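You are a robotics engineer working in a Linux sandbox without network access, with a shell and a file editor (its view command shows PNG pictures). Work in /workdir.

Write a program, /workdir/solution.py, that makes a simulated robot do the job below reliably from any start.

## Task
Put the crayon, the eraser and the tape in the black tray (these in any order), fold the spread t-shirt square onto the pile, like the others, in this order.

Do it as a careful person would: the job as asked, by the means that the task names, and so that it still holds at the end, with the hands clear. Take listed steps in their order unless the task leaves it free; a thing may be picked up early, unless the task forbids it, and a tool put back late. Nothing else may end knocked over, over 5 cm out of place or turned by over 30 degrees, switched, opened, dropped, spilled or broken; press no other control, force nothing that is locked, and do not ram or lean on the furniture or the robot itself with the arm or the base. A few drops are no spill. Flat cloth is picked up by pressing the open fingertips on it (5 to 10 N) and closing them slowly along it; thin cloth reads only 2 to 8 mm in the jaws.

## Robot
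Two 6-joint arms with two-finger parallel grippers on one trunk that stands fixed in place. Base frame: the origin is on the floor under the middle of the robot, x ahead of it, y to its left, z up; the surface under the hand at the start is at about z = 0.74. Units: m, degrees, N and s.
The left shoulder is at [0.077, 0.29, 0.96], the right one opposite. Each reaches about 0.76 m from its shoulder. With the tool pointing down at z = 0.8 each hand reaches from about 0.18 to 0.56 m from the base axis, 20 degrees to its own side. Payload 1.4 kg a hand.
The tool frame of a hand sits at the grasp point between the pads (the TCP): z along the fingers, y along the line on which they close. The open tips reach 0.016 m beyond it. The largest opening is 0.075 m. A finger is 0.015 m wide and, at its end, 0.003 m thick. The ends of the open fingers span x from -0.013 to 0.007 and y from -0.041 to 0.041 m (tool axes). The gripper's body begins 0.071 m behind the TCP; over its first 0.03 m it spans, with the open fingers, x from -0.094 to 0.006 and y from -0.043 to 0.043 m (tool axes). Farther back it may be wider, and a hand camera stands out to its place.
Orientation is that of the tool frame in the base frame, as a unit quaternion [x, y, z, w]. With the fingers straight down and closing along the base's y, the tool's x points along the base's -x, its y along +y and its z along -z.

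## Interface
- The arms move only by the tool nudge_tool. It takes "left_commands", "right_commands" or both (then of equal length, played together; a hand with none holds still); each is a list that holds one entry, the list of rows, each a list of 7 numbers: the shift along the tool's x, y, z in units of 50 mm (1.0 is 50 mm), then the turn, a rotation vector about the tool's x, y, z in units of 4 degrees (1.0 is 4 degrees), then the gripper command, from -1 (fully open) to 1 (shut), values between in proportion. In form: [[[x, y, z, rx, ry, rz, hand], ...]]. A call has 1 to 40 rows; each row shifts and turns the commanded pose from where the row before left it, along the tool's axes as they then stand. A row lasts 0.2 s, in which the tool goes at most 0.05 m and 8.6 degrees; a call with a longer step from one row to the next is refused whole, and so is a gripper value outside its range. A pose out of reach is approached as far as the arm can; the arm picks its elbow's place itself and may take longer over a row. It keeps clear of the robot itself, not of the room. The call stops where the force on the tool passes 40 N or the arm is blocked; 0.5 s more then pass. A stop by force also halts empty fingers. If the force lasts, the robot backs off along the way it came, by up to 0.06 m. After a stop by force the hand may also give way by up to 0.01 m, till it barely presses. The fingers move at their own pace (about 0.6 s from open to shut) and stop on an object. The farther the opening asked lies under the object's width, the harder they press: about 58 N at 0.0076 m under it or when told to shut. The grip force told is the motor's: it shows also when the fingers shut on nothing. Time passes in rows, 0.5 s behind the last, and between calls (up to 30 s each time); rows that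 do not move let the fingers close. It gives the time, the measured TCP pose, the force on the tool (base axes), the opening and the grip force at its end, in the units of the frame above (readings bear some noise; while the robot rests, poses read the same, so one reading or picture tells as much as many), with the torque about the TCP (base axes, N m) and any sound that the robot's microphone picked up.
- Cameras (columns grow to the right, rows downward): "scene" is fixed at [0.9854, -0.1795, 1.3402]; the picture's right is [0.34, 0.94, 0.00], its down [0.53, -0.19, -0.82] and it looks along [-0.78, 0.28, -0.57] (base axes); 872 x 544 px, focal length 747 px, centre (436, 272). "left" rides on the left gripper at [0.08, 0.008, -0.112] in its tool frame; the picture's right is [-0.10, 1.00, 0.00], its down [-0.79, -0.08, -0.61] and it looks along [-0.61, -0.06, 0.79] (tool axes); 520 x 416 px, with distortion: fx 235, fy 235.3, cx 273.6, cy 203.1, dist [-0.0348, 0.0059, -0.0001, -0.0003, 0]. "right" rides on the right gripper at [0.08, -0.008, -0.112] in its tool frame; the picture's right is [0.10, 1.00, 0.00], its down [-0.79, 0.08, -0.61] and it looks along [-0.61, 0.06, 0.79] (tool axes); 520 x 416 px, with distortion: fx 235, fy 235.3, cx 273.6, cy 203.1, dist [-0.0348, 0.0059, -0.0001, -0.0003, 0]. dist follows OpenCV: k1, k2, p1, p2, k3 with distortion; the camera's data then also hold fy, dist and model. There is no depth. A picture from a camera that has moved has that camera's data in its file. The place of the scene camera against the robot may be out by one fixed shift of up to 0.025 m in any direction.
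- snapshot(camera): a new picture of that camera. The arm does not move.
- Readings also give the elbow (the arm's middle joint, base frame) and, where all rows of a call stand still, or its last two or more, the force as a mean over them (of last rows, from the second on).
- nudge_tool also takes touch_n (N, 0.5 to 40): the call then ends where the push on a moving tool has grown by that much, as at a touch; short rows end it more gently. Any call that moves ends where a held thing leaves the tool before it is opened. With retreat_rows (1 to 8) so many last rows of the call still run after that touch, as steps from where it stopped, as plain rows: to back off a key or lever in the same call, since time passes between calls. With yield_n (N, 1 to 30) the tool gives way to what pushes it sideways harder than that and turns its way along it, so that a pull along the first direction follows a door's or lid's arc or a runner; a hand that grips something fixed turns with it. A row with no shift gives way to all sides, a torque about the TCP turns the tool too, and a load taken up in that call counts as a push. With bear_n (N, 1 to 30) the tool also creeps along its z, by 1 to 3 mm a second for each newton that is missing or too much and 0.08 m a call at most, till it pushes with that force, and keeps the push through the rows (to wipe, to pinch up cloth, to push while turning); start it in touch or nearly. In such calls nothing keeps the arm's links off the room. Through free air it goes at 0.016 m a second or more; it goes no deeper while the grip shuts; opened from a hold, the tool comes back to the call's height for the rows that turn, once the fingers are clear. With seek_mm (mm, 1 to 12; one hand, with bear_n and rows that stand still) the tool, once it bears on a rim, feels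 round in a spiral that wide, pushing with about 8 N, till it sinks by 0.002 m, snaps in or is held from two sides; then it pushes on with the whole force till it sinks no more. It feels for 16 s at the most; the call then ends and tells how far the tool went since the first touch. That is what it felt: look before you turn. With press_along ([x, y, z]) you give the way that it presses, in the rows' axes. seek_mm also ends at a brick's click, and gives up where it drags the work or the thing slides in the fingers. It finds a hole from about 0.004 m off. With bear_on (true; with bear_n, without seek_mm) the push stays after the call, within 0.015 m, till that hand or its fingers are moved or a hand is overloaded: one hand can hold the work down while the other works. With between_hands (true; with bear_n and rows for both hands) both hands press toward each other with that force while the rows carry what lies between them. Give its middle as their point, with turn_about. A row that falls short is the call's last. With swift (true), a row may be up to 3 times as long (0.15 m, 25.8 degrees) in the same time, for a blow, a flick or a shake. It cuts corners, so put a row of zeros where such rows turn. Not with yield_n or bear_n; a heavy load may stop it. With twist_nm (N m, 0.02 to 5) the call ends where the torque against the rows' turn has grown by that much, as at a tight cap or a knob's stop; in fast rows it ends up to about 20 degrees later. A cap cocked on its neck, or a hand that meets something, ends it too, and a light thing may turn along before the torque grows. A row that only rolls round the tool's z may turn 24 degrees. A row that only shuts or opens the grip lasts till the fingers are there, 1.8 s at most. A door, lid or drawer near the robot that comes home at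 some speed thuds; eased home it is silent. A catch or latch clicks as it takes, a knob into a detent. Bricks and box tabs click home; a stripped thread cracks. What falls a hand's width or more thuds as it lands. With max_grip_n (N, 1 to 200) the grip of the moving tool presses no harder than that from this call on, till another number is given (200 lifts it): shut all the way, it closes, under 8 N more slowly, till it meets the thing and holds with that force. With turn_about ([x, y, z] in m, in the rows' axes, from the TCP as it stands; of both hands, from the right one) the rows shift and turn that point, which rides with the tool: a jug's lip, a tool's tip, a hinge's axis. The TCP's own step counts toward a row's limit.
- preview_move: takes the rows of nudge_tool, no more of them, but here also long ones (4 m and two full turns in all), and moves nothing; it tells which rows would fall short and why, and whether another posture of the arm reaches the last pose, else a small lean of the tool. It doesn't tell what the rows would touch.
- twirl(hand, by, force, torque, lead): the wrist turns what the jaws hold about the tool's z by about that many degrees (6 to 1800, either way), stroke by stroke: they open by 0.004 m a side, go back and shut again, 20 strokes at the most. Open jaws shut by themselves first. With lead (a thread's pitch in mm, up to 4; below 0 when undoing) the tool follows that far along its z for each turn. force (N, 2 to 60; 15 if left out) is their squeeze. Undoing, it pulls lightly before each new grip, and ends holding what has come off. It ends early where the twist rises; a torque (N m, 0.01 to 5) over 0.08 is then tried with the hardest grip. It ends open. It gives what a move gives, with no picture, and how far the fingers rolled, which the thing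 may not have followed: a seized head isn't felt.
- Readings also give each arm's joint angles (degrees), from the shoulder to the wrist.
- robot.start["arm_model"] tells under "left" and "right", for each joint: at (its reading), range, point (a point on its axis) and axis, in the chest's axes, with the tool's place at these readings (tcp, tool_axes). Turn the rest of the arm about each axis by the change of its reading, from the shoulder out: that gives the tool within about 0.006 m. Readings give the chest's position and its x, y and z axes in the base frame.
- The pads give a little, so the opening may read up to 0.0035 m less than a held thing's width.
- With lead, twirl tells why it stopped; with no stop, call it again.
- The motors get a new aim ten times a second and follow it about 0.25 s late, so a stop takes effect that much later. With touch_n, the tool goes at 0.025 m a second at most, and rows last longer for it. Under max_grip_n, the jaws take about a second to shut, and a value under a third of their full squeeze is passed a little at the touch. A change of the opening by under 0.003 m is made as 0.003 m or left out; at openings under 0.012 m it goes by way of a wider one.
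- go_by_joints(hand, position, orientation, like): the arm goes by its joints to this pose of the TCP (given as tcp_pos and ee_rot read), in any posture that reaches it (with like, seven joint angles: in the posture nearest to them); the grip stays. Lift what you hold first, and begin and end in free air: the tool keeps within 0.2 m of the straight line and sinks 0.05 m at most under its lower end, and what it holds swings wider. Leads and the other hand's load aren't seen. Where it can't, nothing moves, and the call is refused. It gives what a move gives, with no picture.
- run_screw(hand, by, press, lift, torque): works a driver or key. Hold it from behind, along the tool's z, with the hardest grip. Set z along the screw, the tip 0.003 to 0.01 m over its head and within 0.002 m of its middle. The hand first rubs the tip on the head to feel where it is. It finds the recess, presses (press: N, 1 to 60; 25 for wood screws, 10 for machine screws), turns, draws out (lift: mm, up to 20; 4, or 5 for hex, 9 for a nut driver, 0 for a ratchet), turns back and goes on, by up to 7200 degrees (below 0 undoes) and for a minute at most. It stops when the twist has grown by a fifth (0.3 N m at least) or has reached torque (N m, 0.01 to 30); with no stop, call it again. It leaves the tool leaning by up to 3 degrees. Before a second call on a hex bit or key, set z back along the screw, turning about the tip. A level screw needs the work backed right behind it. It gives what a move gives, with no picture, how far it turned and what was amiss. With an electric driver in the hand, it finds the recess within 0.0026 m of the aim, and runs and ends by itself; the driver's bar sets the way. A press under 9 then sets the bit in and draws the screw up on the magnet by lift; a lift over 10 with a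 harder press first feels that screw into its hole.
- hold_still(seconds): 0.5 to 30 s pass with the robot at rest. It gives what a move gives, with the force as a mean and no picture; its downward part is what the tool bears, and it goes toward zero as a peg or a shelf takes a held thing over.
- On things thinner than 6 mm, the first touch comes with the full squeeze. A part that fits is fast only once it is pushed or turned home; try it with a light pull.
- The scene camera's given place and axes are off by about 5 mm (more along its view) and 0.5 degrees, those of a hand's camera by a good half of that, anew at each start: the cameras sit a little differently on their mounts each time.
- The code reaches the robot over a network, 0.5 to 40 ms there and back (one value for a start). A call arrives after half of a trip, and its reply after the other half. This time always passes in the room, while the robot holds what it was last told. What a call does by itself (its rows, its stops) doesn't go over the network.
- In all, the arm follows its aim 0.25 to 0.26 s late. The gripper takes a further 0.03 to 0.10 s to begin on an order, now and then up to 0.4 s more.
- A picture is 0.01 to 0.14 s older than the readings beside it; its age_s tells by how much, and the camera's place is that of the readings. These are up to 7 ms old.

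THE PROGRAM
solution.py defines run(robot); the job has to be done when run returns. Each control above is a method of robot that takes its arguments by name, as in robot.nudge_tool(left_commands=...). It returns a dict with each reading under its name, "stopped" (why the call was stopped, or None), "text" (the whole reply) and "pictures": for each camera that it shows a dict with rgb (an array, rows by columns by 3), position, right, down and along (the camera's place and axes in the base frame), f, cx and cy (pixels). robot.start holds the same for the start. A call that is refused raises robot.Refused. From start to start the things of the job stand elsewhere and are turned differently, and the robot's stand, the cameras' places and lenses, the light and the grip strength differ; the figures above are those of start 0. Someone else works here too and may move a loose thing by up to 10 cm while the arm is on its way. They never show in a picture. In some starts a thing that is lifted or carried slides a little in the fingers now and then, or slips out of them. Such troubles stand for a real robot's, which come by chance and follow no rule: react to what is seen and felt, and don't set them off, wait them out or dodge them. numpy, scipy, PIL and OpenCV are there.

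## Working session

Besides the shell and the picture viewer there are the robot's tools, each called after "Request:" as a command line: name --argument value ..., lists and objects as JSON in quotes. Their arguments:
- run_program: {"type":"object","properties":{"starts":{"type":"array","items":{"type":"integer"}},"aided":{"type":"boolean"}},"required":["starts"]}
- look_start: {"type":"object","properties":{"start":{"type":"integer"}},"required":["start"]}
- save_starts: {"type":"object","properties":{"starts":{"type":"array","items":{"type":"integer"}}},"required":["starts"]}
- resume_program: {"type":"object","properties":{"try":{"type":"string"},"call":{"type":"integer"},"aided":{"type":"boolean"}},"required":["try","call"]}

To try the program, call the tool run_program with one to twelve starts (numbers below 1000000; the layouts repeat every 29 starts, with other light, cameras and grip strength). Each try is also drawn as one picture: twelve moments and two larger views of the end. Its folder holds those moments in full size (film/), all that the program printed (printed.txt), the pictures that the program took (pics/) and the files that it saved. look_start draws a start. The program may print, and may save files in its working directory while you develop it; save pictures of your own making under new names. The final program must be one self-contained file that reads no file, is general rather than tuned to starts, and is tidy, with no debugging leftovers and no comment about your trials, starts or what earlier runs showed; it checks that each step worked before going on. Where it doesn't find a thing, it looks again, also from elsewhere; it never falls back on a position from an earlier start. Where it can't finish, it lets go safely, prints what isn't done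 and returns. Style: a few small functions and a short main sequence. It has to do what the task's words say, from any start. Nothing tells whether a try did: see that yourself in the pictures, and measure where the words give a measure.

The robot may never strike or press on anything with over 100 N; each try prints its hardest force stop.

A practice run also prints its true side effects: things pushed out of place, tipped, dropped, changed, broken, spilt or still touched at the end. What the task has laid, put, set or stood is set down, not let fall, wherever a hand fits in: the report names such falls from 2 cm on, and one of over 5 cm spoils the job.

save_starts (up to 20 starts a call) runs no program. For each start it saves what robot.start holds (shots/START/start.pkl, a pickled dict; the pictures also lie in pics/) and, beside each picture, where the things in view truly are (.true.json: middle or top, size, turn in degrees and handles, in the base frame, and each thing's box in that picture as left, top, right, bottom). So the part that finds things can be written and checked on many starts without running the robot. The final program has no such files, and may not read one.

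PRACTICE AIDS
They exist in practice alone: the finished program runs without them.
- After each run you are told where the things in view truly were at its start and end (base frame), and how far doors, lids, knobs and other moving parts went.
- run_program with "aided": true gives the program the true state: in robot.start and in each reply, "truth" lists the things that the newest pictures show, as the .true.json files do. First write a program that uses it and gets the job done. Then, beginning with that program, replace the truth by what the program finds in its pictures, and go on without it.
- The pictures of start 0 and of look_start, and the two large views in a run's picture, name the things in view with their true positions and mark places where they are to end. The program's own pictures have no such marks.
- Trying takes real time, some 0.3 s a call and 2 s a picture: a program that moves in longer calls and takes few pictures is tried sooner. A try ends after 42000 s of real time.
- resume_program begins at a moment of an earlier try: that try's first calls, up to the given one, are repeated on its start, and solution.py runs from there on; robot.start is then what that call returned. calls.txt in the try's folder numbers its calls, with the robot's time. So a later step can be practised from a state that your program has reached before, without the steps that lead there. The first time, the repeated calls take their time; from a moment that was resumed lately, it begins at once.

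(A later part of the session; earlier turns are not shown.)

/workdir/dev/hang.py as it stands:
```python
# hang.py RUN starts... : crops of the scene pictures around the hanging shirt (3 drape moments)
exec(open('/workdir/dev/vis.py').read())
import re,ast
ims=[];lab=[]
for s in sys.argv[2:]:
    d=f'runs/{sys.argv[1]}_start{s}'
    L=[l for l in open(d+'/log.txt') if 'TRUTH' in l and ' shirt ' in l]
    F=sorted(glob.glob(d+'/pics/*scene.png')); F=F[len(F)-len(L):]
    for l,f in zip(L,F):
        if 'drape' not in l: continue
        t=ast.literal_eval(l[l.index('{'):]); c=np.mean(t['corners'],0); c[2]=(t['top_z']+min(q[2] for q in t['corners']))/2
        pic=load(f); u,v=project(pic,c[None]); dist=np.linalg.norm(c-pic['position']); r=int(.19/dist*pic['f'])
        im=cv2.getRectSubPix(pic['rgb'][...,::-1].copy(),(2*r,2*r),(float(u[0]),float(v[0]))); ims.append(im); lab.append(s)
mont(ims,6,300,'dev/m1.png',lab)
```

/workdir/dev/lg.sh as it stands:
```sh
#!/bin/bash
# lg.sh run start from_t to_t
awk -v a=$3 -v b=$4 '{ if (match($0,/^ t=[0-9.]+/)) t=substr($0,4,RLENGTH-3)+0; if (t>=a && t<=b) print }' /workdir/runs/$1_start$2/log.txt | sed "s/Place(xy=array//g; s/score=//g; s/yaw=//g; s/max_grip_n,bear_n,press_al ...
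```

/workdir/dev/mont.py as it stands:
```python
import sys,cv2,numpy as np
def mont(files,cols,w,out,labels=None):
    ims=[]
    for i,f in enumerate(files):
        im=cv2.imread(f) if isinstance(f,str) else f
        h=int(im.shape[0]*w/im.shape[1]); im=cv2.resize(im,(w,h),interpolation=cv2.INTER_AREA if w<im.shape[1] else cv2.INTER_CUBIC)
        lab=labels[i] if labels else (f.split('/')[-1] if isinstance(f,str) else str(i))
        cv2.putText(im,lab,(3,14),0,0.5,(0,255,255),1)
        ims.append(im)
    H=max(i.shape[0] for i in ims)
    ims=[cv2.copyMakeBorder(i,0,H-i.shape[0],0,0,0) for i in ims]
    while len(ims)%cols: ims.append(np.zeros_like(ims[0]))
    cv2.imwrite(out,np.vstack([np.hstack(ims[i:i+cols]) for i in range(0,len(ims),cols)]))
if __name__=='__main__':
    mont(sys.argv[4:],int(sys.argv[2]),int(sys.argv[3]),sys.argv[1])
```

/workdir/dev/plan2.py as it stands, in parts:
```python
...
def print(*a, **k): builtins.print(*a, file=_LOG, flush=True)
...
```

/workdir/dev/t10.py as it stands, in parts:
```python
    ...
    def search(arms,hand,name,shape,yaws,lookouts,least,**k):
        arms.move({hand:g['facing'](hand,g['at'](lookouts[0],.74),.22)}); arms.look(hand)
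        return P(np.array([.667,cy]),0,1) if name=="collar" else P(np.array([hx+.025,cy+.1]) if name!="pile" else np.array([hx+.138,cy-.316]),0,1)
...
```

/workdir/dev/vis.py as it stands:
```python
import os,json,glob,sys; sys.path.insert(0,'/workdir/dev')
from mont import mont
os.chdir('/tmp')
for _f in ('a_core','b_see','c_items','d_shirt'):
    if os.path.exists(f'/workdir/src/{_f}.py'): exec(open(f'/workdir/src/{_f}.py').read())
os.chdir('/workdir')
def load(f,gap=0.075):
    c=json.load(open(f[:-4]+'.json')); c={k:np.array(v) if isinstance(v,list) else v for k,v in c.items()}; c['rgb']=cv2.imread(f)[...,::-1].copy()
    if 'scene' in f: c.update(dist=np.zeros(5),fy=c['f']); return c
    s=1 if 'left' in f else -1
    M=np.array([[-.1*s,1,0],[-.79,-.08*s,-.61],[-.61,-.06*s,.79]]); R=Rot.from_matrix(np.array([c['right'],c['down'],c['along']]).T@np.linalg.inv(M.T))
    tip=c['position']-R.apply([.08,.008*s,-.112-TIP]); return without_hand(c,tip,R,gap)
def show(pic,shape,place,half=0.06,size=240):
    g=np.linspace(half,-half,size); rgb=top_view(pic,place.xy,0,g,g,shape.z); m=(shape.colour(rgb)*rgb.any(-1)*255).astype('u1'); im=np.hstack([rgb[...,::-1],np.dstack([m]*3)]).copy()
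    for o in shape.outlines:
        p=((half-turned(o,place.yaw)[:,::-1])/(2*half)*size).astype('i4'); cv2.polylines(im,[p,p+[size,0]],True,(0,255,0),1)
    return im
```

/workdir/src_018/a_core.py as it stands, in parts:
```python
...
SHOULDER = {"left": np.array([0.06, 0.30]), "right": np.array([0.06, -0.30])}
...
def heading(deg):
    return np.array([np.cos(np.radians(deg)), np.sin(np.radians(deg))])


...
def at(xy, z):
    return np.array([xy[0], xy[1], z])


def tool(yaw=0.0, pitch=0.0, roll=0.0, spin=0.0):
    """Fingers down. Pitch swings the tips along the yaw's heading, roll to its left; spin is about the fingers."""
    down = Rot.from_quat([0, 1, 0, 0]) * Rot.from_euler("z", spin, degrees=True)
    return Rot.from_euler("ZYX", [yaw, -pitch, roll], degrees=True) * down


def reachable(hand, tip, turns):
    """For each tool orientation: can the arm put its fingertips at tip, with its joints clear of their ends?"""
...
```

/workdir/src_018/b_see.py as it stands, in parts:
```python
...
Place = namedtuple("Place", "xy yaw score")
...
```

```bash
cd /workdir; python3 dev/hang.py 019 32 6 28 33 23 25; dev/lg.sh 019 2 56 84 150 | grep -v TRUTH | head -24;  dev/lg.sh 019 9 50 74 150 | grep -v TRUTH | head -16
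```

```text
 t=57.9 l n=14 tip=[0.4457 0.0375 0.7985] err=[ 0.2 -2.1 -1.5] F=[-0.5, -0.2, 1.8] op=0.0745 gf=0.0 
 t=57.9 r n=14 tip=[ 0.4332 -0.105 0.7963] err=[ 3. -0.4 -3.7] F=[-0.5, 0.3, 1.9] op=0.0749 gf=0.1 
edge left [0.4484 0.0669] ([0.4884, 0.0529]), -6.0494, 0.9185)
edge right [ 0.4273 -0.1319] ([ 0.4273, -0.1259]), -6.0494, 0.9811)
 t=61.5 l n=5 tip=[0.4471 0.0428 0.7462] err=[ 0.7 -5. 3.2] F=[-5.9, 2.5, 8.3] op=0.0593 gf=0.0 
 t=64.7 l n=5 tip=[0.4537 0.0376 0.7457] err=[ 6.7 -5.2 -0.5] F=[2.7, 0.7, 7.8] op=0.0027 gf=57.8 B
 t=70.2 l n=1 tip=[0.4479 0.0386 0.745 ] err=[-5.9 1. -0.8] F=[-2.1, 1.2, 9.3] op=0.0702 gf=0.0 
 t=71.5 l n=4 tip=[0.4428 0.0515 0.7431] err=[-3.5 3.7 0.1] F=[-5.7, 3.5, 11.2] op=0.0702 gf=0.0 
 t=77.8 l n=5 tip=[0.4444 0.0488 0.743 ] err=[ 1.7 -2.7 -0. ] F=[-4.6, 2.1, 10.0] op=0.0 gf=0.7 B
 t=79.2 l n=1 tip=[0.4732 0.0444 0.7476] err=[30.4 -7.1 4.6] F=[7.0, 0.6, 7.7] op=0.0741 gf=0.2 
 t=80.7 l n=5 tip=[0.419 0.0587 0.7422] err=[-27.4 11. -0.8] F=[-0.1, 6.2, 21.1] op=0.0749 gf=0.1 
 t=51.9 r n=18 tip=[ 0.4168 -0.4392 0.7581] err=[-1.2 -2.2 -2.9] F=[-3.2, 2.1, 0.5] op=0.075 gf=0.1 
 t=52.9 r n=2 tip=[ 0.4164 -0.4381 0.8264] err=[-1.6 -1.1 -4.6] F=[-0.2, 0.1, -2.9] op=0.075 gf=0.0 
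 t=53.6 r n=1 tip=[ 0.4243 -0.4455 0.8331] err=[1.5 0.7 2.1] F=[-4.9, 2.0, -0.2] op=0.075 gf=0.1 
home in pile ([ 0.4228, -0.3097]), 0, 0) ([ 0.4308, -0.3137]), 3.0, 0.7592)
 t=58.1 l n=14 tip=[0.4912 0.028 0.8027] err=[-3.2 -5.2 2.7] F=[0.8, -0.5, 0.6] op=0.0747 gf=0.1 
 t=58.1 r n=14 tip=[ 0.4821 -0.1093 0.8018] err=[-1.5 2.1 1.8] F=[-1.3, -0.6, 1.2] op=0.075 gf=0.1 
edge left [0.4965 0.0606] ([0.4565, 0.0406]), -4.2978, 0.8106)
edge right [ 0.4815 -0.1388] ([ 0.4595, -0.1328]), -4.2978, 0.9525)
 t=61.6 l n=5 tip=[0.496 0.0054 0.7574] err=[ 3.1 -7.7 14.4] F=[3.5, 4.1, 19.0] op=0.0597 gf=0.1 
 t=64.2 l n=5 tip=[0.4925 0.0046 0.7607] err=[-3.6 -0.8 3.3] F=[-3.2, 1.7, 8.4] op=0.0202 gf=35.4 B
 t=65.3 l n=1 tip=[0.4961 0.0035 0.7603] err=[ 0.1 -1.9 2.9] F=[4.2, -1.0, 7.7] op=0.0701 gf=0.0 
 t=66.6 l n=4 tip=[0.4865 0.0115 0.7549] err=[-6.5 -1.6 11.9] F=[-0.2, 5.0, 21.6] op=0.0702 gf=0.1 
 t=69.3 l n=5 tip=[0.4855 0.0104 0.7581] err=[-0.9 -1.2 3.2] F=[-0.7, 0.6, 9.7] op=0.0209 gf=37.5 B
 t=70.4 l n=1 tip=[0.4901 0.0097 0.7584] err=[ 3.6 -1.8 3.5] F=[3.3, -0.9, 9.9] op=0.0746 gf=0.0 
 t=71.5 l n=3 tip=[0.4865 0.0131 0.753 ] err=[-6.4 0. 10. ] F=[2.5, 3.9, 24.6] op=0.0747 gf=0.0 
```

View /workdir/dev/m1.png

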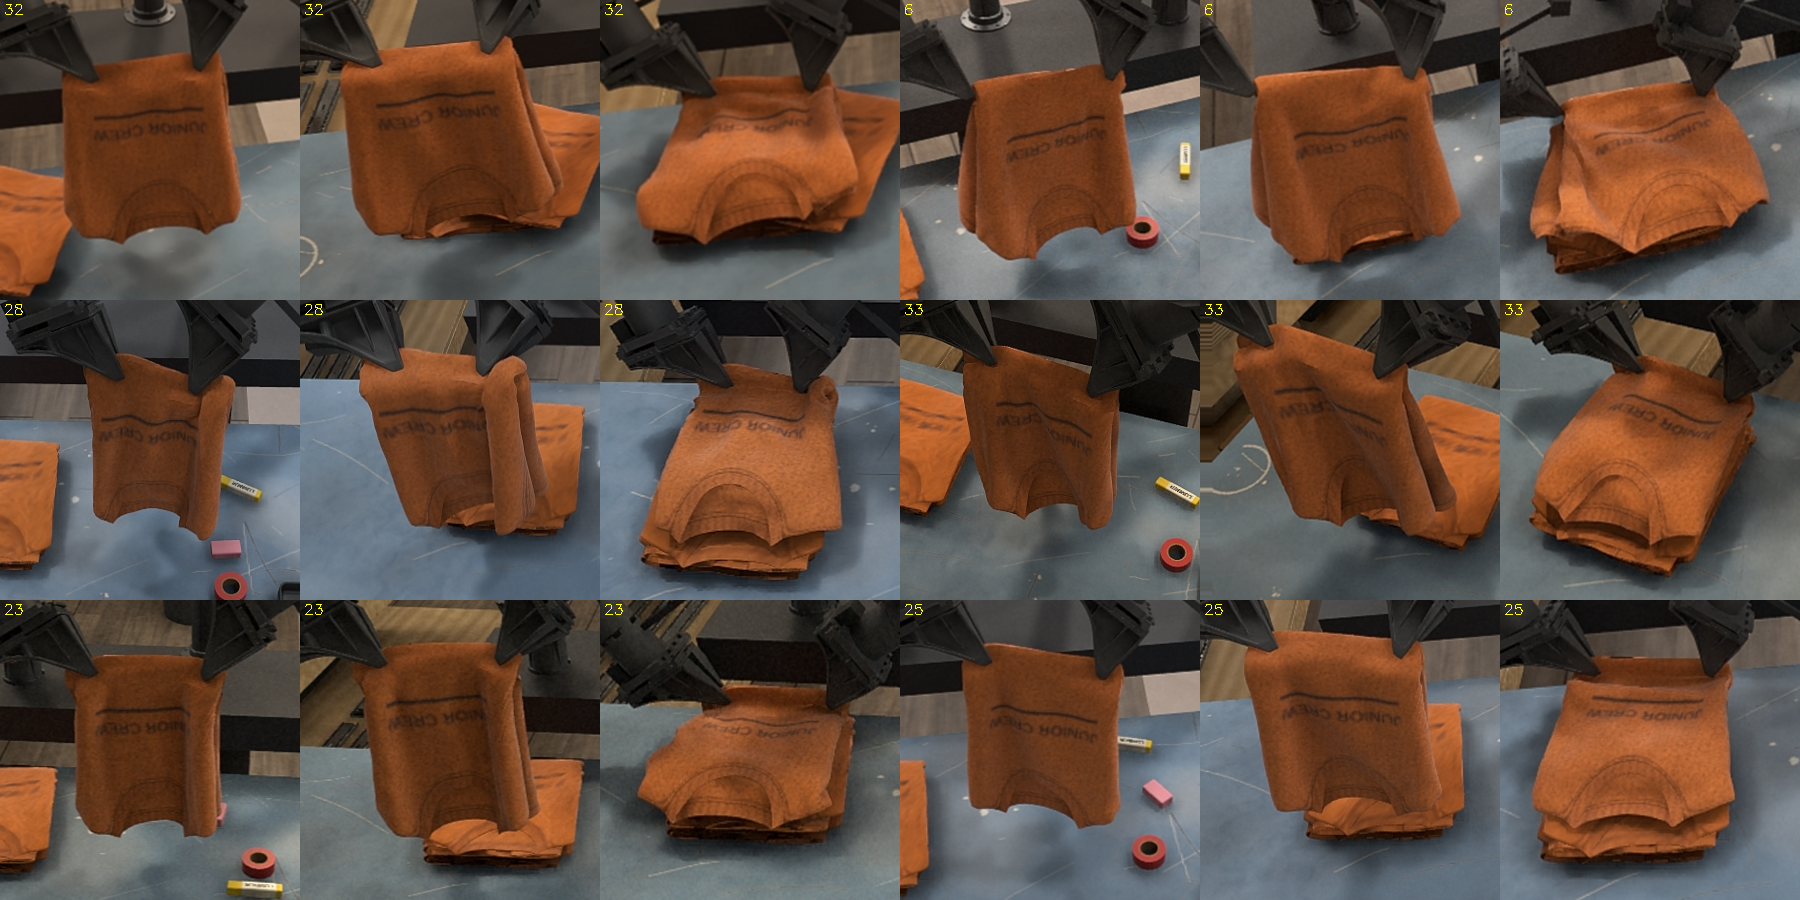

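```bash
cd /workdir; dev/lg.sh 019 32 46 68.5 190 | grep -v "NOTE stopped" | grep -v 'shirt {'; ls runs/019_start32/pics runs/019_start32/film | tr '\n' ' '; grep -B1 -A1 'passed its limit' runs/019_start6/log.txt | cut -c1-520
```

```text
 t=47.6 r n=6 tip=[ 0.3908 -0.5401 0.7454] err=[ 0.4 0.4 10.4] F=[1.0, -0.5, 2.4] op=0.075 gf=0.0 touch_n
 t=48.7 r n=2 tip=[ 0.3907 -0.5399 0.7452] err=[ 0.3 0.6 10.2] F=[-0.9, -0.7, 1.2] op=0.075 gf=0.1 touch_n
 t=51.5 r n=11 tip=[ 0.3828 -0.4377 0.7562] err=[ 0.8 -0.7 0. ] F=[-2.8, 1.9, 0.9] op=0.075 gf=0.1 
 t=52.4 r n=2 tip=[ 0.3821 -0.4358 0.8247] err=[ 0.1 1.2 -1.5] F=[0.0, -0.2, -1.3] op=0.075 gf=0.2 
 t=53.1 r n=1 tip=[ 0.3896 -0.4438 0.8312] err=[0.8 0.9 0.2] F=[-2.8, 1.5, 0.7] op=0.075 gf=0.0 
home in pile ([ 0.3888, -0.3082]), 0, 0) ([ 0.3788, -0.3102]), 2.0, 0.8066)
 TRUTH pushed pile [0.374, -0.298, 0.771] -86.0
 t=57.9 l n=15 tip=[0.4423 0.0383 0.8043] err=[-3.2 -1.3 4.3] F=[-0.5, 0.6, 1.3] op=0.075 gf=0.0 
 t=57.9 r n=15 tip=[ 0.4317 -0.104 0.7989] err=[ 1.6 0.6 -1.1] F=[0.3, 0.2, 2.2] op=0.075 gf=0.1 
edge left [0.4484 0.0669] ([0.4084, 0.0629]), -6.0494, 0.8813)
edge right [ 0.4273 -0.1319] ([ 0.3933, -0.1199]), -6.0494, 0.9381)
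 t=61.5 l n=5 tip=[0.4458 0.0131 0.752 ] err=[ 2.4 -6.5 9. ] F=[-4.1, 4.4, 14.6] op=0.0594 gf=0.0 
 t=65.1 l n=5 tip=[0.4489 0.0089 0.753 ] err=[ 3.2 -4.2 1. ] F=[-3.1, 2.4, 9.3] op=0.0073 gf=33.9 B
 t=66.7 r n=5 tip=[ 0.4361 -0.0782 0.7515] err=[3.8 6.3 8.5] F=[-2.2, -4.0, 16.8] op=0.0599 gf=0.0 
runs/019_start32/film: 00_0s.png 01_13s.png 02_26s.png 03_38s.png 04_45s.png 05_60s.png 06_71s.png 07_83s.png 08_89s.png 09_98s.png 10_120s.png 11_122s.png  runs/019_start32/pics: 000_left.json 000_left.png 000_right.json 000_right.png 000_scene.json 000_scene.png 005_left.json 005_left.png 008_left.json 008_left.png 013_scene.json 013_scene.png 016_right.json 016_right.png 031_right.json 031_right.png 032_scene.json 032_scene.png 035_right.json 035_right.png 045_right.json 045_right.png 046_scene.json 046_scene.png 049_left.json 049_left.png 052_right.json 052_right.png 064_left.json 064_left.png 066_right.json 066_right.png 069_scene.json 069_scene.png 071_scene.json 071_scene.png 073_scene.json 073_scene.png 080_right.json 080_right.png 081_scene.json 081_scene.png 084_right.json 084_right.png 088_right.json 088_right.png 097_right.json 097_right.png 101_right.json 101_right.png 103_scene.json 103_scene.png  t=124.6 r n=17 tip=[ 0.3386 -0.3509  0.7567] err=[10.6  3.6  1.7] F=[-3.1, 0.3, 4.4] op=0.0748 gf=0.1 w=4117 
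   NOTE stops so far: 1, the hardest at 40 N | stopped in row 16 (right hand): the force on the tool passed its limit at 40 N (the readings are from after the stop); the commanded pose is now the measured one
 t=125.5 r n=2 tip=[ 0.3407 -0.3519  0.8288] err=[ 2.1 -1.   2.1] F=[-0.5, 0.2, -1.4] op=0.0749 gf=0.0 w=4145 
```

```bash
cd /workdir; R=runs/019_start32; python3 dev/mont.py dev/m1.png 4 480 $R/pics/046_scene.png $R/film/05_60s.png $R/film/06_71s.png $R/pics/069_scene.png $R/pics/052_right.png $R/pics/066_right.png $R/pics/064_left.png runs/019_start6/film/10_*.png
```

```text
(no output)
```

View /workdir/dev/m1.png

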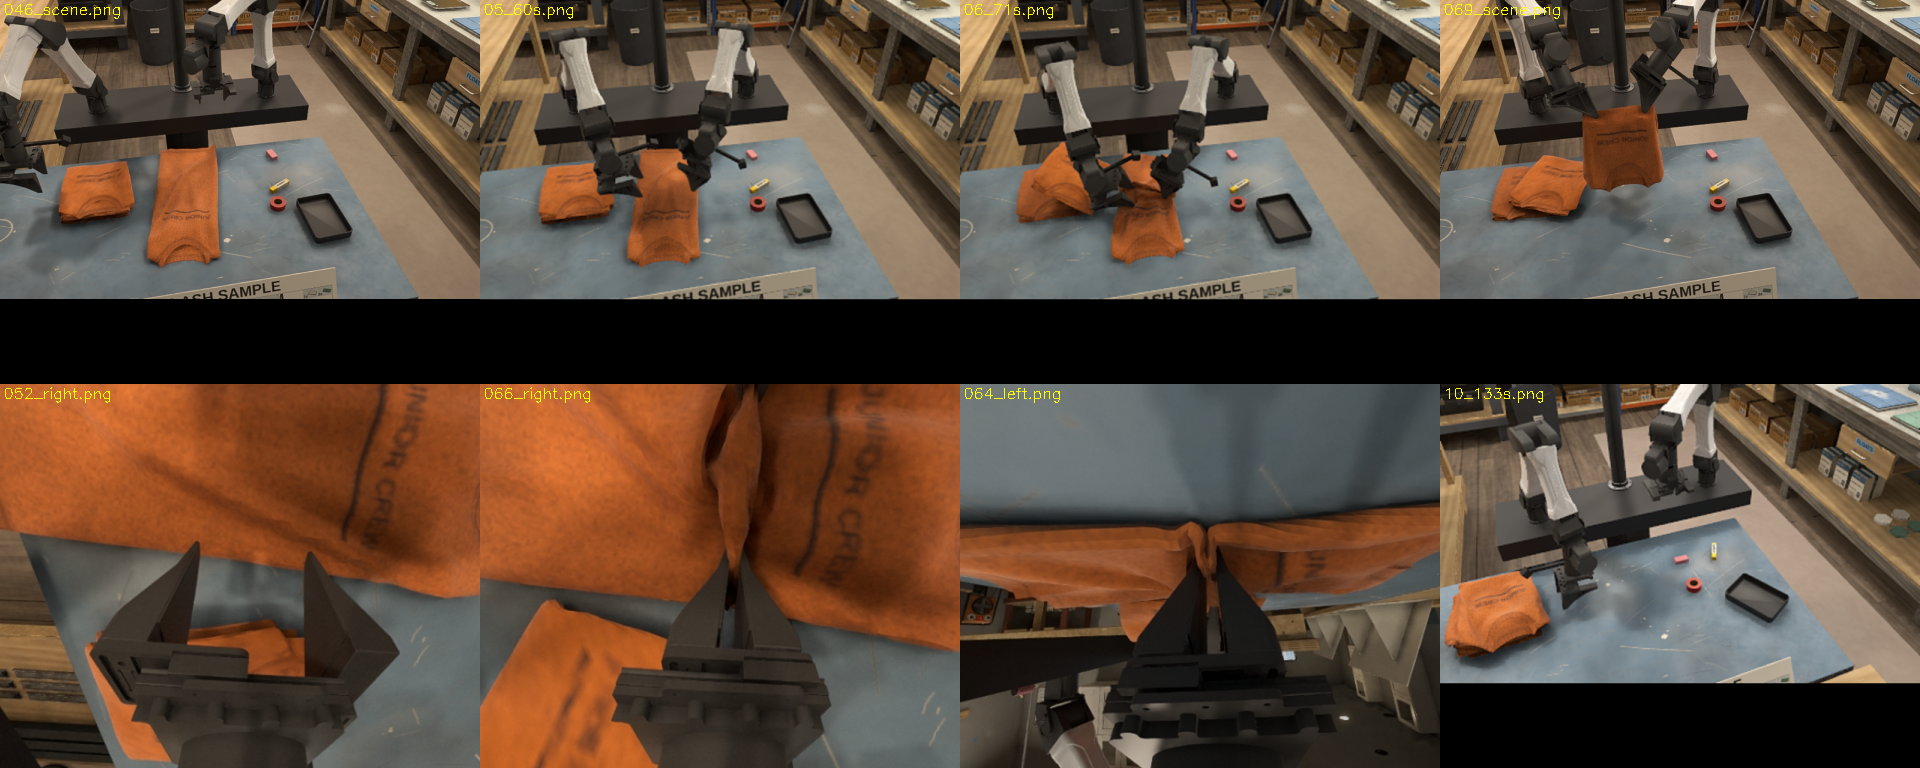

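```bash
cd /workdir; grep -n crayon runs/018_start47/log.txt | grep search | head -4 | cut -c1-120; dev/lg.sh 018 47 52 78 150 | grep -v "NOTE stopped" | head -24; python3 - <<'E'
import json,glob
for n in range(29):
    T={}
    for f in glob.glob(f'/workdir/shots/{n}/pics/*.true.json')+glob.glob(f'/workdir/shots/{n+29}/pics/*.true.json'):
        for t in json.load(open(f))['things']: T[t['name']]=t
    import numpy as np
    o=[(k,T[k]['centre'][:2],T[k].get('yaw')) for k in ('crayon','eraser','tape') if k in T and np.linalg.norm(np.subtract(T[k]['centre'][:2],(.06,.3)))>.55]
    if o: print(n,o,T['tray']['centre'][:2],T['tray']['yaw'])
E
```

```text
52:search crayon [0.4  0.15] Place(xy=array([0.4 , 0.15]), yaw=0, score=0)
54:search crayon [0.56 0.18] Place(xy=array([0.752, 0.142]), yaw=165.0, score=0.5641010816693306)
68:search crayon [0.4  0.15] Place(xy=array([0.4 , 0.15]), yaw=0, score=0)
70:search crayon [0.56 0.18] Place(xy=array([0.752, 0.136]), yaw=170.0, score=0.5847203772068024)
 t=54.1 l n=9 tip=[0.4956 0.265 0.7939] err=[-0.7 0.1 -0.1] F=[4.5, 0.4, -2.0] op=0.0228 gf=13.3 
tray ([0.536, 0.246]), 162.0, 0.8617)
 t=56.4 l n=3 tip=[0.5703 0.2539 0.7935] err=[ 0.2 0. -0.5] F=[-7.1, 0.5, -1.0] op=0.0228 gf=13.0 
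 t=58.7 l n=5 tip=[0.5699 0.2551 0.7538] err=[-0.2 1.2 4.8] F=[1.8, -0.2, 4.9] op=0.0227 gf=11.9 touch_n
 t=59.5 l n=1 tip=[0.5699 0.2551 0.7537] err=[-0.2 1.2 4.7] F=[1.6, -1.0, 4.6] op=0.0227 gf=11.3 touch_n
 t=60.5 l n=1 tip=[0.5712 0.2545 0.7514] err=[1.1 0.7 2.4] F=[7.8, -0.5, 3.8] op=0.0316 gf=0.1 
 t=61.8 l n=4 tip=[0.5699 0.2545 0.8078] err=[-0.2 0.7 -1.2] F=[-1.7, 0.5, -1.5] op=0.0316 gf=0.1 
 t=63.4 l n=4 tip=[0.5035 0.2473 0.9574] err=[-0.1 -0.7 0.1] F=[7.6, -0.3, 2.0] op=0.075 gf=0.0 
search tray [0.538 0.248] ([0.54 , 0.248]), 160.0, 0.8745)
 t=65.8 l n=2 tip=[0.5076 0.2526 0.9359] err=[-1.6 -0.8 -1.6] F=[5.9, -1.2, 0.9] op=0.075 gf=0.0 
over tray ([0.54 , 0.248]), 158.0, 0.9028)
in tray {'tape': ([0.514, 0.266]), 0.0, 0.8754), 'eraser': ([0.586, 0.256]), 165.0, 0.8125), 'crayon': ([0.54 , 0.248]), 15.0, 1.6411e-09)} ['crayon']
 t=68.8 l n=4 tip=[0.3987 0.15 0.9571] err=[-1.3 0. -2.9] F=[0.5, 0.0, -0.5] op=0.075 gf=0.1 
search crayon [0.4 0.15] ([0.4 , 0.15]), 0, 0)
 t=71.3 l n=3 tip=[0.5001 0.1792 0.9518] err=[-3. -0.8 -0.7] F=[-2.4, 0.9, 0.3] op=0.075 gf=0.1 
search crayon [0.56 0.18] ([0.752, 0.142]), 165.0, 0.5641)
 t=74.1 l n=5 tip=[0.6773 0.1414 0.828 ] err=[-1.1 -0.6 -1.8] F=[-8.2, 3.3, 0.1] op=0.075 gf=0.1 
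close ([0.752, 0.138]), 170.0, 0.5790) None
18 [('crayon', [0.716, 0.148], -14.0)] [0.516, 0.253] -113.0
```

```bash
cd /workdir; grep -c 'None$' runs/01[5-8]*/log.txt | grep -v ':0'; cat > /tmp/p.py <<'E'
exec(open('/workdir/dev/vis.py').read())
for off in (0,15,25,35):
  s=''
  for p in (35,40,44,48,52):
    r=max(r for r in np.arange(.5,.8,.002) if reachable('left',at(SHOULDER['left']+r*heading(-13),.749),tool(-13+off,p))[0]); s+=f' p{p}:{r:.3f}'
  print(off,s)
for p in (35,40,44,48,52): print(p,tool(0,p).apply([.08,0,-.124]).round(3))
E
python3 /tmp/p.py; ls runs/018_start47/pics | grep left.png | sed -n '14,24p' | tr '\n' ' '
```

```text
runs/015_start18/log.txt:8
runs/017_start1/log.txt:1
runs/017_start18/log.txt:8
runs/017_start3/log.txt:1
runs/018_start30/log.txt:1
runs/018_start32/log.txt:1
runs/018_start45/log.txt:1
runs/018_start47/log.txt:7
0  p35:0.634 p40:0.654 p44:0.670 p48:0.684 p52:0.698
15  p35:0.630 p40:0.650 p44:0.664 p48:0.678 p52:0.692
25  p35:0.624 p40:0.642 p44:0.656 p48:0.670 p52:0.682
35  p35:0.614 p40:0.630 p44:0.642 p48:0.654 p52:0.666
35 [-0.137  0.     0.056]
40 [-0.141  0.     0.044]
44 [-0.144  0.     0.034]
48 [-0.146  0.     0.024]
52 [-0.147  0.     0.013]
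```

```bash
cd /workdir; for r in 017_start1 017_start3 018_start30 018_start32 018_start45; do echo == $r; grep -B3 -A9 'None$' runs/$r/log.txt | grep -v NOTE | sed 's/Place(xy=array//; s/ F=.*op=/ op=/; s/ w=.*//' | cut -c1-130 | grep -E "close|search|n=9|tray"; done; python3 dev/mont.py dev/m1.png 3 520 runs/018_start47/pics/{080,083}_left.png runs/018_start47/pics/000_scene.png
```

```text
== 017_start1
search crayon [0.26 0.12] ([0.186, 0.068]), yaw=80.0, score=0.655105312820524)
close ([0.192, 0.068]), yaw=80.0, score=0.6283055807948112) None
 t=77.7 l n=9 tip=[0.2508 0.0926 0.761 ] err=[-3.5 -2.  -1.6] op=0.0 gf=25.6
search tray [0.474 0.238] ([0.472, 0.234]), yaw=0.0, score=0.5061799585819244)
== 017_start3
search eraser [0.26 0.12] ([0.284, 0.262]), yaw=15.0, score=0.8663117092587054)
close ([0.284, 0.266]), yaw=15.0, score=0.9141786687398951) None
 t=57.0 l n=9 tip=[0.3234 0.225  0.7552] err=[-10.1   8.5  -0.8] op=0.0223 gf=12.5
search tray [0.608 0.338] ([0.608, 0.34 ]), yaw=4.0, score=0.4017551283836365)
over tray ([0.606, 0.338]), yaw=2.0, score=0.4390519433654919)
in tray {'tape': ([0.564, 0.346]), yaw=0.0, score=0.8797163542033688), 'eraser': Place(xy=array([0.556, 0.376]), yaw=0.0, score=0.
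== 018_start30
search crayon [0.26 0.12] ([0.188, 0.072]), yaw=80.0, score=0.6542452664365992)
close ([0.196, 0.07 ]), yaw=75.0, score=0.6001529041957139) None
 t=99.0 l n=9 tip=[0.2547 0.0942 0.7613] err=[-3.3 -1.6 -1.5] op=0.0 gf=44.9
search tray [0.478 0.238] ([0.476, 0.238]), yaw=0.0, score=0.7833773717284203)
== 018_start32
search eraser [0.26 0.12] ([0.286, 0.256]), yaw=15.0, score=0.8661930654197931)
close ([0.286, 0.262]), yaw=15.0, score=0.9535438563693315) None
 t=58.6 l n=9 tip=[0.324  0.2203 0.755 ] err=[-12.    7.3  -1. ] op=0.0227 gf=13.9
search tray [0.61 0.33] ([0.61 , 0.332]), yaw=0.0, score=0.8502390946745872)
over tray ([0.61 , 0.332]), yaw=4.0, score=0.8494438827037811)
in tray {'tape': ([0.574, 0.336]), yaw=0.0, score=0.8475430963977741), 'eraser': Place(xy=array([0.564, 0.392]), yaw=0.0, score=0.
== 018_start45
search crayon [0.4  0.15] ([ 0.32 , -0.004]), yaw=165.0, score=0.4457167722284794)
close ([0.288, 0.006]), yaw=170.0, score=0.5994923357930618) None
 t=85.3 l n=9 tip=[0.3277 0.0569 0.7507] err=[-3.3 -4.4 -5.3] op=0.0154 gf=14.7
search tray [0.6   0.134] ([0.6  , 0.134]), yaw=156.0, score=0.8384495750069618)
over tray ([0.6  , 0.136]), yaw=158.0, score=0.7886945867141087)
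in tray {'tape': ([0.57 , 0.152]), yaw=0.0, score=0.8692692988514901), 'eraser': Place(xy=array([0.642, 0.142]), yaw=150.0, score=
```

View /workdir/dev/m1.png

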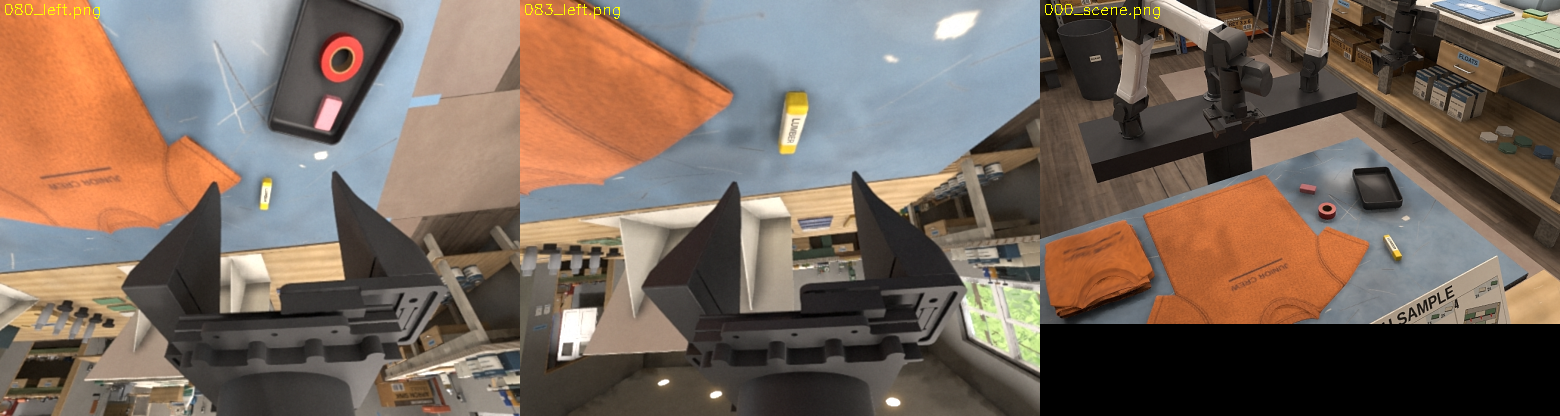

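```bash
cd /workdir; grep -B3 'in tray' runs/018_start47/log.txt | tail -5 | sed 's/Place(xy=array//g' | cut -c1-260; grep -h 'in tray' runs/018_start*/log.txt | python3 -c "
import sys,re
import numpy as np
for n in ('tape','eraser','crayon'):
    pass
L=sys.stdin.read().split('\n')
for n in ('tape','eraser','crayon'):
    v=sorted(round(float(m[1]),2) for l in L if (m:=re.search(n+r\"': Place.*?score=([-\d.e]+)\",l)))
    print(n,[x for x in v if 0.05<x<0.62], len(v))
"
```

```text
--
search tray [0.54  0.248] ([0.536, 0.25 ]), yaw=160.0, score=0.8813145533204079)
 t=216.4 l n=2 tip=[0.4926 0.2575 0.9384] err=[-12.6   2.    0.9] F=[6.0, -0.3, 0.6] op=0.0745 gf=0.0 w=919 
over tray ([0.54 , 0.248]), yaw=158.0, score=0.8946637699326199)
in tray {'tape': ([0.516, 0.266]), yaw=0.0, score=0.8384688387811184), 'eraser': ([0.58 , 0.254]), yaw=140.0, score=0.2683829830435658), 'crayon': ([0.54 , 0.248]), yaw=35.0, score=1.8334324336510832e-09)} ['eraser', 'crayon']
tape [0.06, 0.08, 0.09] 60
eraser [0.07, 0.08, 0.09, 0.09, 0.09, 0.1, 0.1, 0.1, 0.1, 0.12, 0.15, 0.2, 0.22, 0.27] 60
crayon [0.06, 0.06, 0.07, 0.07, 0.07, 0.07, 0.07, 0.07, 0.08, 0.08, 0.08, 0.09, 0.09, 0.11, 0.11, 0.11, 0.12, 0.12, 0.13, 0.19, 0.2, 0.22, 0.24, 0.59, 0.59, 0.6, 0.6] 60
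```

```bash
cd /workdir; cat dev/mk.sh; wc -l src/*; cat src/a_core.py
```

```text
#!/bin/bash
cd /workdir; cat src/a_core.py src/b_see.py src/c_items.py src/d_shirt.py src/y_dev.py src/z_$1.py > solution.py; python3 -m py_compile solution.py && echo built
  194 src/a_core.py
   97 src/b_see.py
  165 src/c_items.py
  217 src/d_shirt.py
   16 src/y_dev.py
   28 src/z_all.py
   27 src/z_beam.py
   28 src/z_items.py
   28 src/z_shirt.py
  800 total
"""Puts the crayon, the eraser and the tape in the black tray, then folds the t-shirt onto its pile."""
import re
from collections import namedtuple

import cv2
import numpy as np
from scipy.spatial.transform import Rotation as Rot, Slerp

TABLE = 0.74
TIP = 0.012                                   # from the TCP to the middle of the fingertips
OPEN = 0.075
SHOULDER = {"left": np.array([0.06, 0.30]), "right": np.array([0.06, -0.30])}
BEAM = 0.145                                  # near the table, the hands have to stay ahead of the robot's beam
BOTH = tuple(SHOULDER)
UP = np.array([0.0, 0.0, 1.0])


class Failed(Exception):
    """A step could not be done."""


# ---------------------------------------------------------------- geometry

def heading(deg):
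    return np.array([np.cos(np.radians(deg)), np.sin(np.radians(deg))])


def angle_of(v):
    return np.degrees(np.arctan2(v[1], v[0]))


def wrapped(deg, period=360):
    return (deg + period / 2) % period - period / 2


def turned(xy, deg):
    return np.asarray(xy) @ np.array([heading(deg), heading(deg + 90)])


def at(xy, z):
    return np.array([xy[0], xy[1], z])


def tool(yaw=0.0, pitch=0.0, roll=0.0, spin=0.0):
    """Fingers down. Pitch swings the tips along the yaw's heading, roll to its left; spin is about the fingers."""
    down = Rot.from_quat([0, 1, 0, 0]) * Rot.from_euler("z", spin, degrees=True)
    return Rot.from_euler("ZYX", [yaw, -pitch, roll], degrees=True) * down


def reachable(hand, tip, turns):
    """For each tool orientation: can the arm put its fingertips at tip, with its joints clear of their ends?"""
    axes = turns.as_matrix().reshape(-1, 3, 3)
    x, z = axes[:, :, 0], axes[:, :, 2]
    wrist = tip - (0.1665 + TIP) * z - 0.044 * x
    out = wrist[:, :2] - SHOULDER[hand]
    radius = np.linalg.norm(out, axis=1)
    out = np.c_[out / radius[:, None], np.zeros(len(out))]
    pitch = np.arctan2((z * out).sum(1), z[:, 2]) % (2 * np.pi)
    r, h = radius - 0.02 - 0.074 * np.sin(pitch), wrist[:, 2] - 0.96 - 0.074 * np.cos(pitch)
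    bend = np.arccos(np.clip((r * r + h * h - 0.264 ** 2 - 0.2523 ** 2) / (2 * 0.264 * 0.2523), -1, 1))
    upper = np.arctan2(r, h) - np.arctan2(0.2523 * np.sin(bend), 0.264 + 0.2523 * np.cos(bend))
    wrist_pitch = np.degrees(pitch - upper - bend) - 13.8
    level = np.cos(pitch)[:, None] * out - np.sin(pitch)[:, None] * UP
    wrist_roll = np.degrees(np.arctan2((np.cross(level, x) * z).sum(1), (level * x).sum(1)))
    wrist_yaw = np.degrees(np.arcsin(np.clip((np.cross(UP, out) * z).sum(1), -1, 1)))
    return ((bend > np.radians(22)) & (bend < np.radians(155)) & (np.abs(wrist_pitch) < 84)
            & (np.abs(wrist_yaw) < 80) & (np.abs(wrist_roll) < 114))


def leaned(hand, tip, turn, axis=None, most=90):
    """The orientation, leaned just as far as the arm needs (about the axis, or any level one), or None."""
    if reachable(hand, tip, turn)[0]:
        return turn
    steps = np.arange(-most, most + 1, 1 if axis is not None or most < 30 else 2)
    leans = np.outer(steps, axis) if axis is not None else np.array([[a, b, 0] for a in steps for b in steps])
    turns = Rot.from_rotvec(leans[np.argsort(np.linalg.norm(leans, axis=1))], degrees=True) * turn
    good = np.flatnonzero(reachable(hand, tip, turns))
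    return turns[int(good[0])] if len(good) else None


def facing(hand, point, distance, yaw=0.0):
    """The most upright pose, jaws open and camera ahead of the beam, whose fingers point at the point from afar."""
    point = np.maximum(point, [BEAM + 0.1, -1, 0])
    for pitch in range(0, 70, 3):
        tip = point - distance * tool(yaw, pitch).apply(UP)
        if reachable(hand, tip, tool(yaw, pitch))[0]:
            return tip, tool(yaw, pitch), OPEN
    return point + distance * UP, tool(yaw), OPEN


def straight_rows(starts, goals, step):
    """As few equal rows as keep every hand's steps short enough, each leaned into the arm's reach."""
    count = 1
    for most in (20,) * 4 + (0,) * 20:
        paths, worst = {}, 0
        for hand, (tip1, turn1, gap1) in goals.items():
            tip0, turn0, gap0 = starts[hand]
            between = Slerp([0, 1], Rot.concatenate([turn0, turn1]))
            rows = [starts[hand]]
            for t in np.arange(1, count + 1) / count:
                tip = tip0 + t * (tip1 - tip0)
                turn = leaned(hand, tip, between(t), most=most) or between(t)
                worst = max(worst, np.linalg.norm(tip - rows[-1][0]) / step,
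                            np.degrees((turn * rows[-1][1].inv()).magnitude()) / 8.3)
                rows.append((tip, turn, gap0 + t * (gap1 - gap0)))
            paths[hand] = rows[1:]
        if worst <= 1:
            return paths
        count = int(np.ceil(count * (worst if count == 1 else min(worst, 1.25))))


# ---------------------------------------------------------------- moving

class Arms:
    """Both arms, steered by the poses of their fingertips in the base frame."""

    def __init__(self, robot):
        self.robot, self.now = robot, robot.start
        self.aim = {hand: self.pose(hand) for hand in BOTH}
        self.gap = {hand: min(OPEN, self.opening(hand)) for hand in BOTH}

    def pose(self, hand):
        turn = Rot.from_quat(self.now[hand + "_ee_rot"])
        return np.array(self.now[hand + "_tcp_pos"]) + TIP * turn.apply(UP), turn

    def tip(self, hand):
        return self.pose(hand)[0]

    def opening(self, hand):
        return self.now[hand + "_opening"]

    def look(self, hand):
        """A smoothed picture from the hand's camera, black where the hand hides the view."""
        self.now = self.robot.hold_still(seconds=0.5)
        picture = self.robot.snapshot(camera=hand)["pictures"][hand]
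        return without_hand(picture, *self.pose(hand), self.opening(hand))

    def play(self, paths, **options):
        """Runs up to 40 rows of (tip, turn, gap) for each hand. Tells how many of them ran, or None after a stop."""
        commands = {}
        for hand, path in paths.items():
            rows = []
            for tip, turn, gap in path[:40]:
                old_tip, old = self.aim[hand]
                shift = old.inv().apply(tip - old_tip - TIP * (turn.apply(UP) - old.apply(UP)))
                twist = (old.inv() * turn).as_rotvec(degrees=True)
                rows.append([*(shift / 0.05).tolist(), *(twist / 4).tolist(), round(1 - 2 * gap / OPEN, 4)])
                self.aim[hand], self.gap[hand] = (tip, turn), gap
            commands[hand + "_commands"] = [rows]
        self.now = self.robot.nudge_tool(**commands, **options)
        trace(self, paths, options)  # DEV
        short = re.search(r"out of reach[^\n]*?row (\d+)", self.now["text"])
        for hand in paths:
            if short or self.now["stopped"]:
                self.aim[hand] = self.pose(hand)
            elif np.linalg.norm(self.tip(hand) - self.aim[hand][0]) > 0.005:
                self.aim[hand] = (self.tip(hand), self.aim[hand][1])
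        return None if self.now["stopped"] else int(short.group(1)) if short else len(rows)

    def move(self, *keys, step=0.045, **options):
        """Goes straight from key to key, each a {hand: (tip, turn) or (tip, turn, gap)}. False after a stop."""
        for _ in range(4):
            last = {hand: (*self.aim[hand], self.gap[hand]) for hand in keys[0]}
            paths = {hand: [] for hand in last}
            for key in keys:
                goals = {hand: (np.array(tip), leaned(hand, np.array(tip), turn) or turn, (*gap, last[hand][2])[0])
                         for hand, (tip, turn, *gap) in key.items()}
                for hand, rows in straight_rows(last, goals, step).items():
                    paths[hand] += rows
                    last[hand] = rows[-1]
            done = self.play(paths, **options)
            if done is None:
                return False
            keys = [dict(zip(paths, rows)) for rows in zip(*paths.values())][done:]
            if not keys:
                break
        return True

    def shift(self, hands, by, **options):
        return self.move({hand: (self.aim[hand][0] + by, self.aim[hand][1]) for hand in hands}, **options)

    def lower(self, hand, z):
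        """Goes down to that height or onto what is there, and tells how far above it the tips are."""
        goal = (at(self.aim[hand][0], z), self.aim[hand][1])
        for _ in range(5):
            before = self.tip(hand)[2]
            if self.move({hand: goal}, step=0.01, touch_n=8) or not z + 0.005 < self.tip(hand)[2] < before - 0.004:
                break
        return self.tip(hand)[2] - z

    def jaws(self, hands, gap, **options):
        self.play({hand: [(*self.aim[hand], gap)] for hand in hands}, **options)
```

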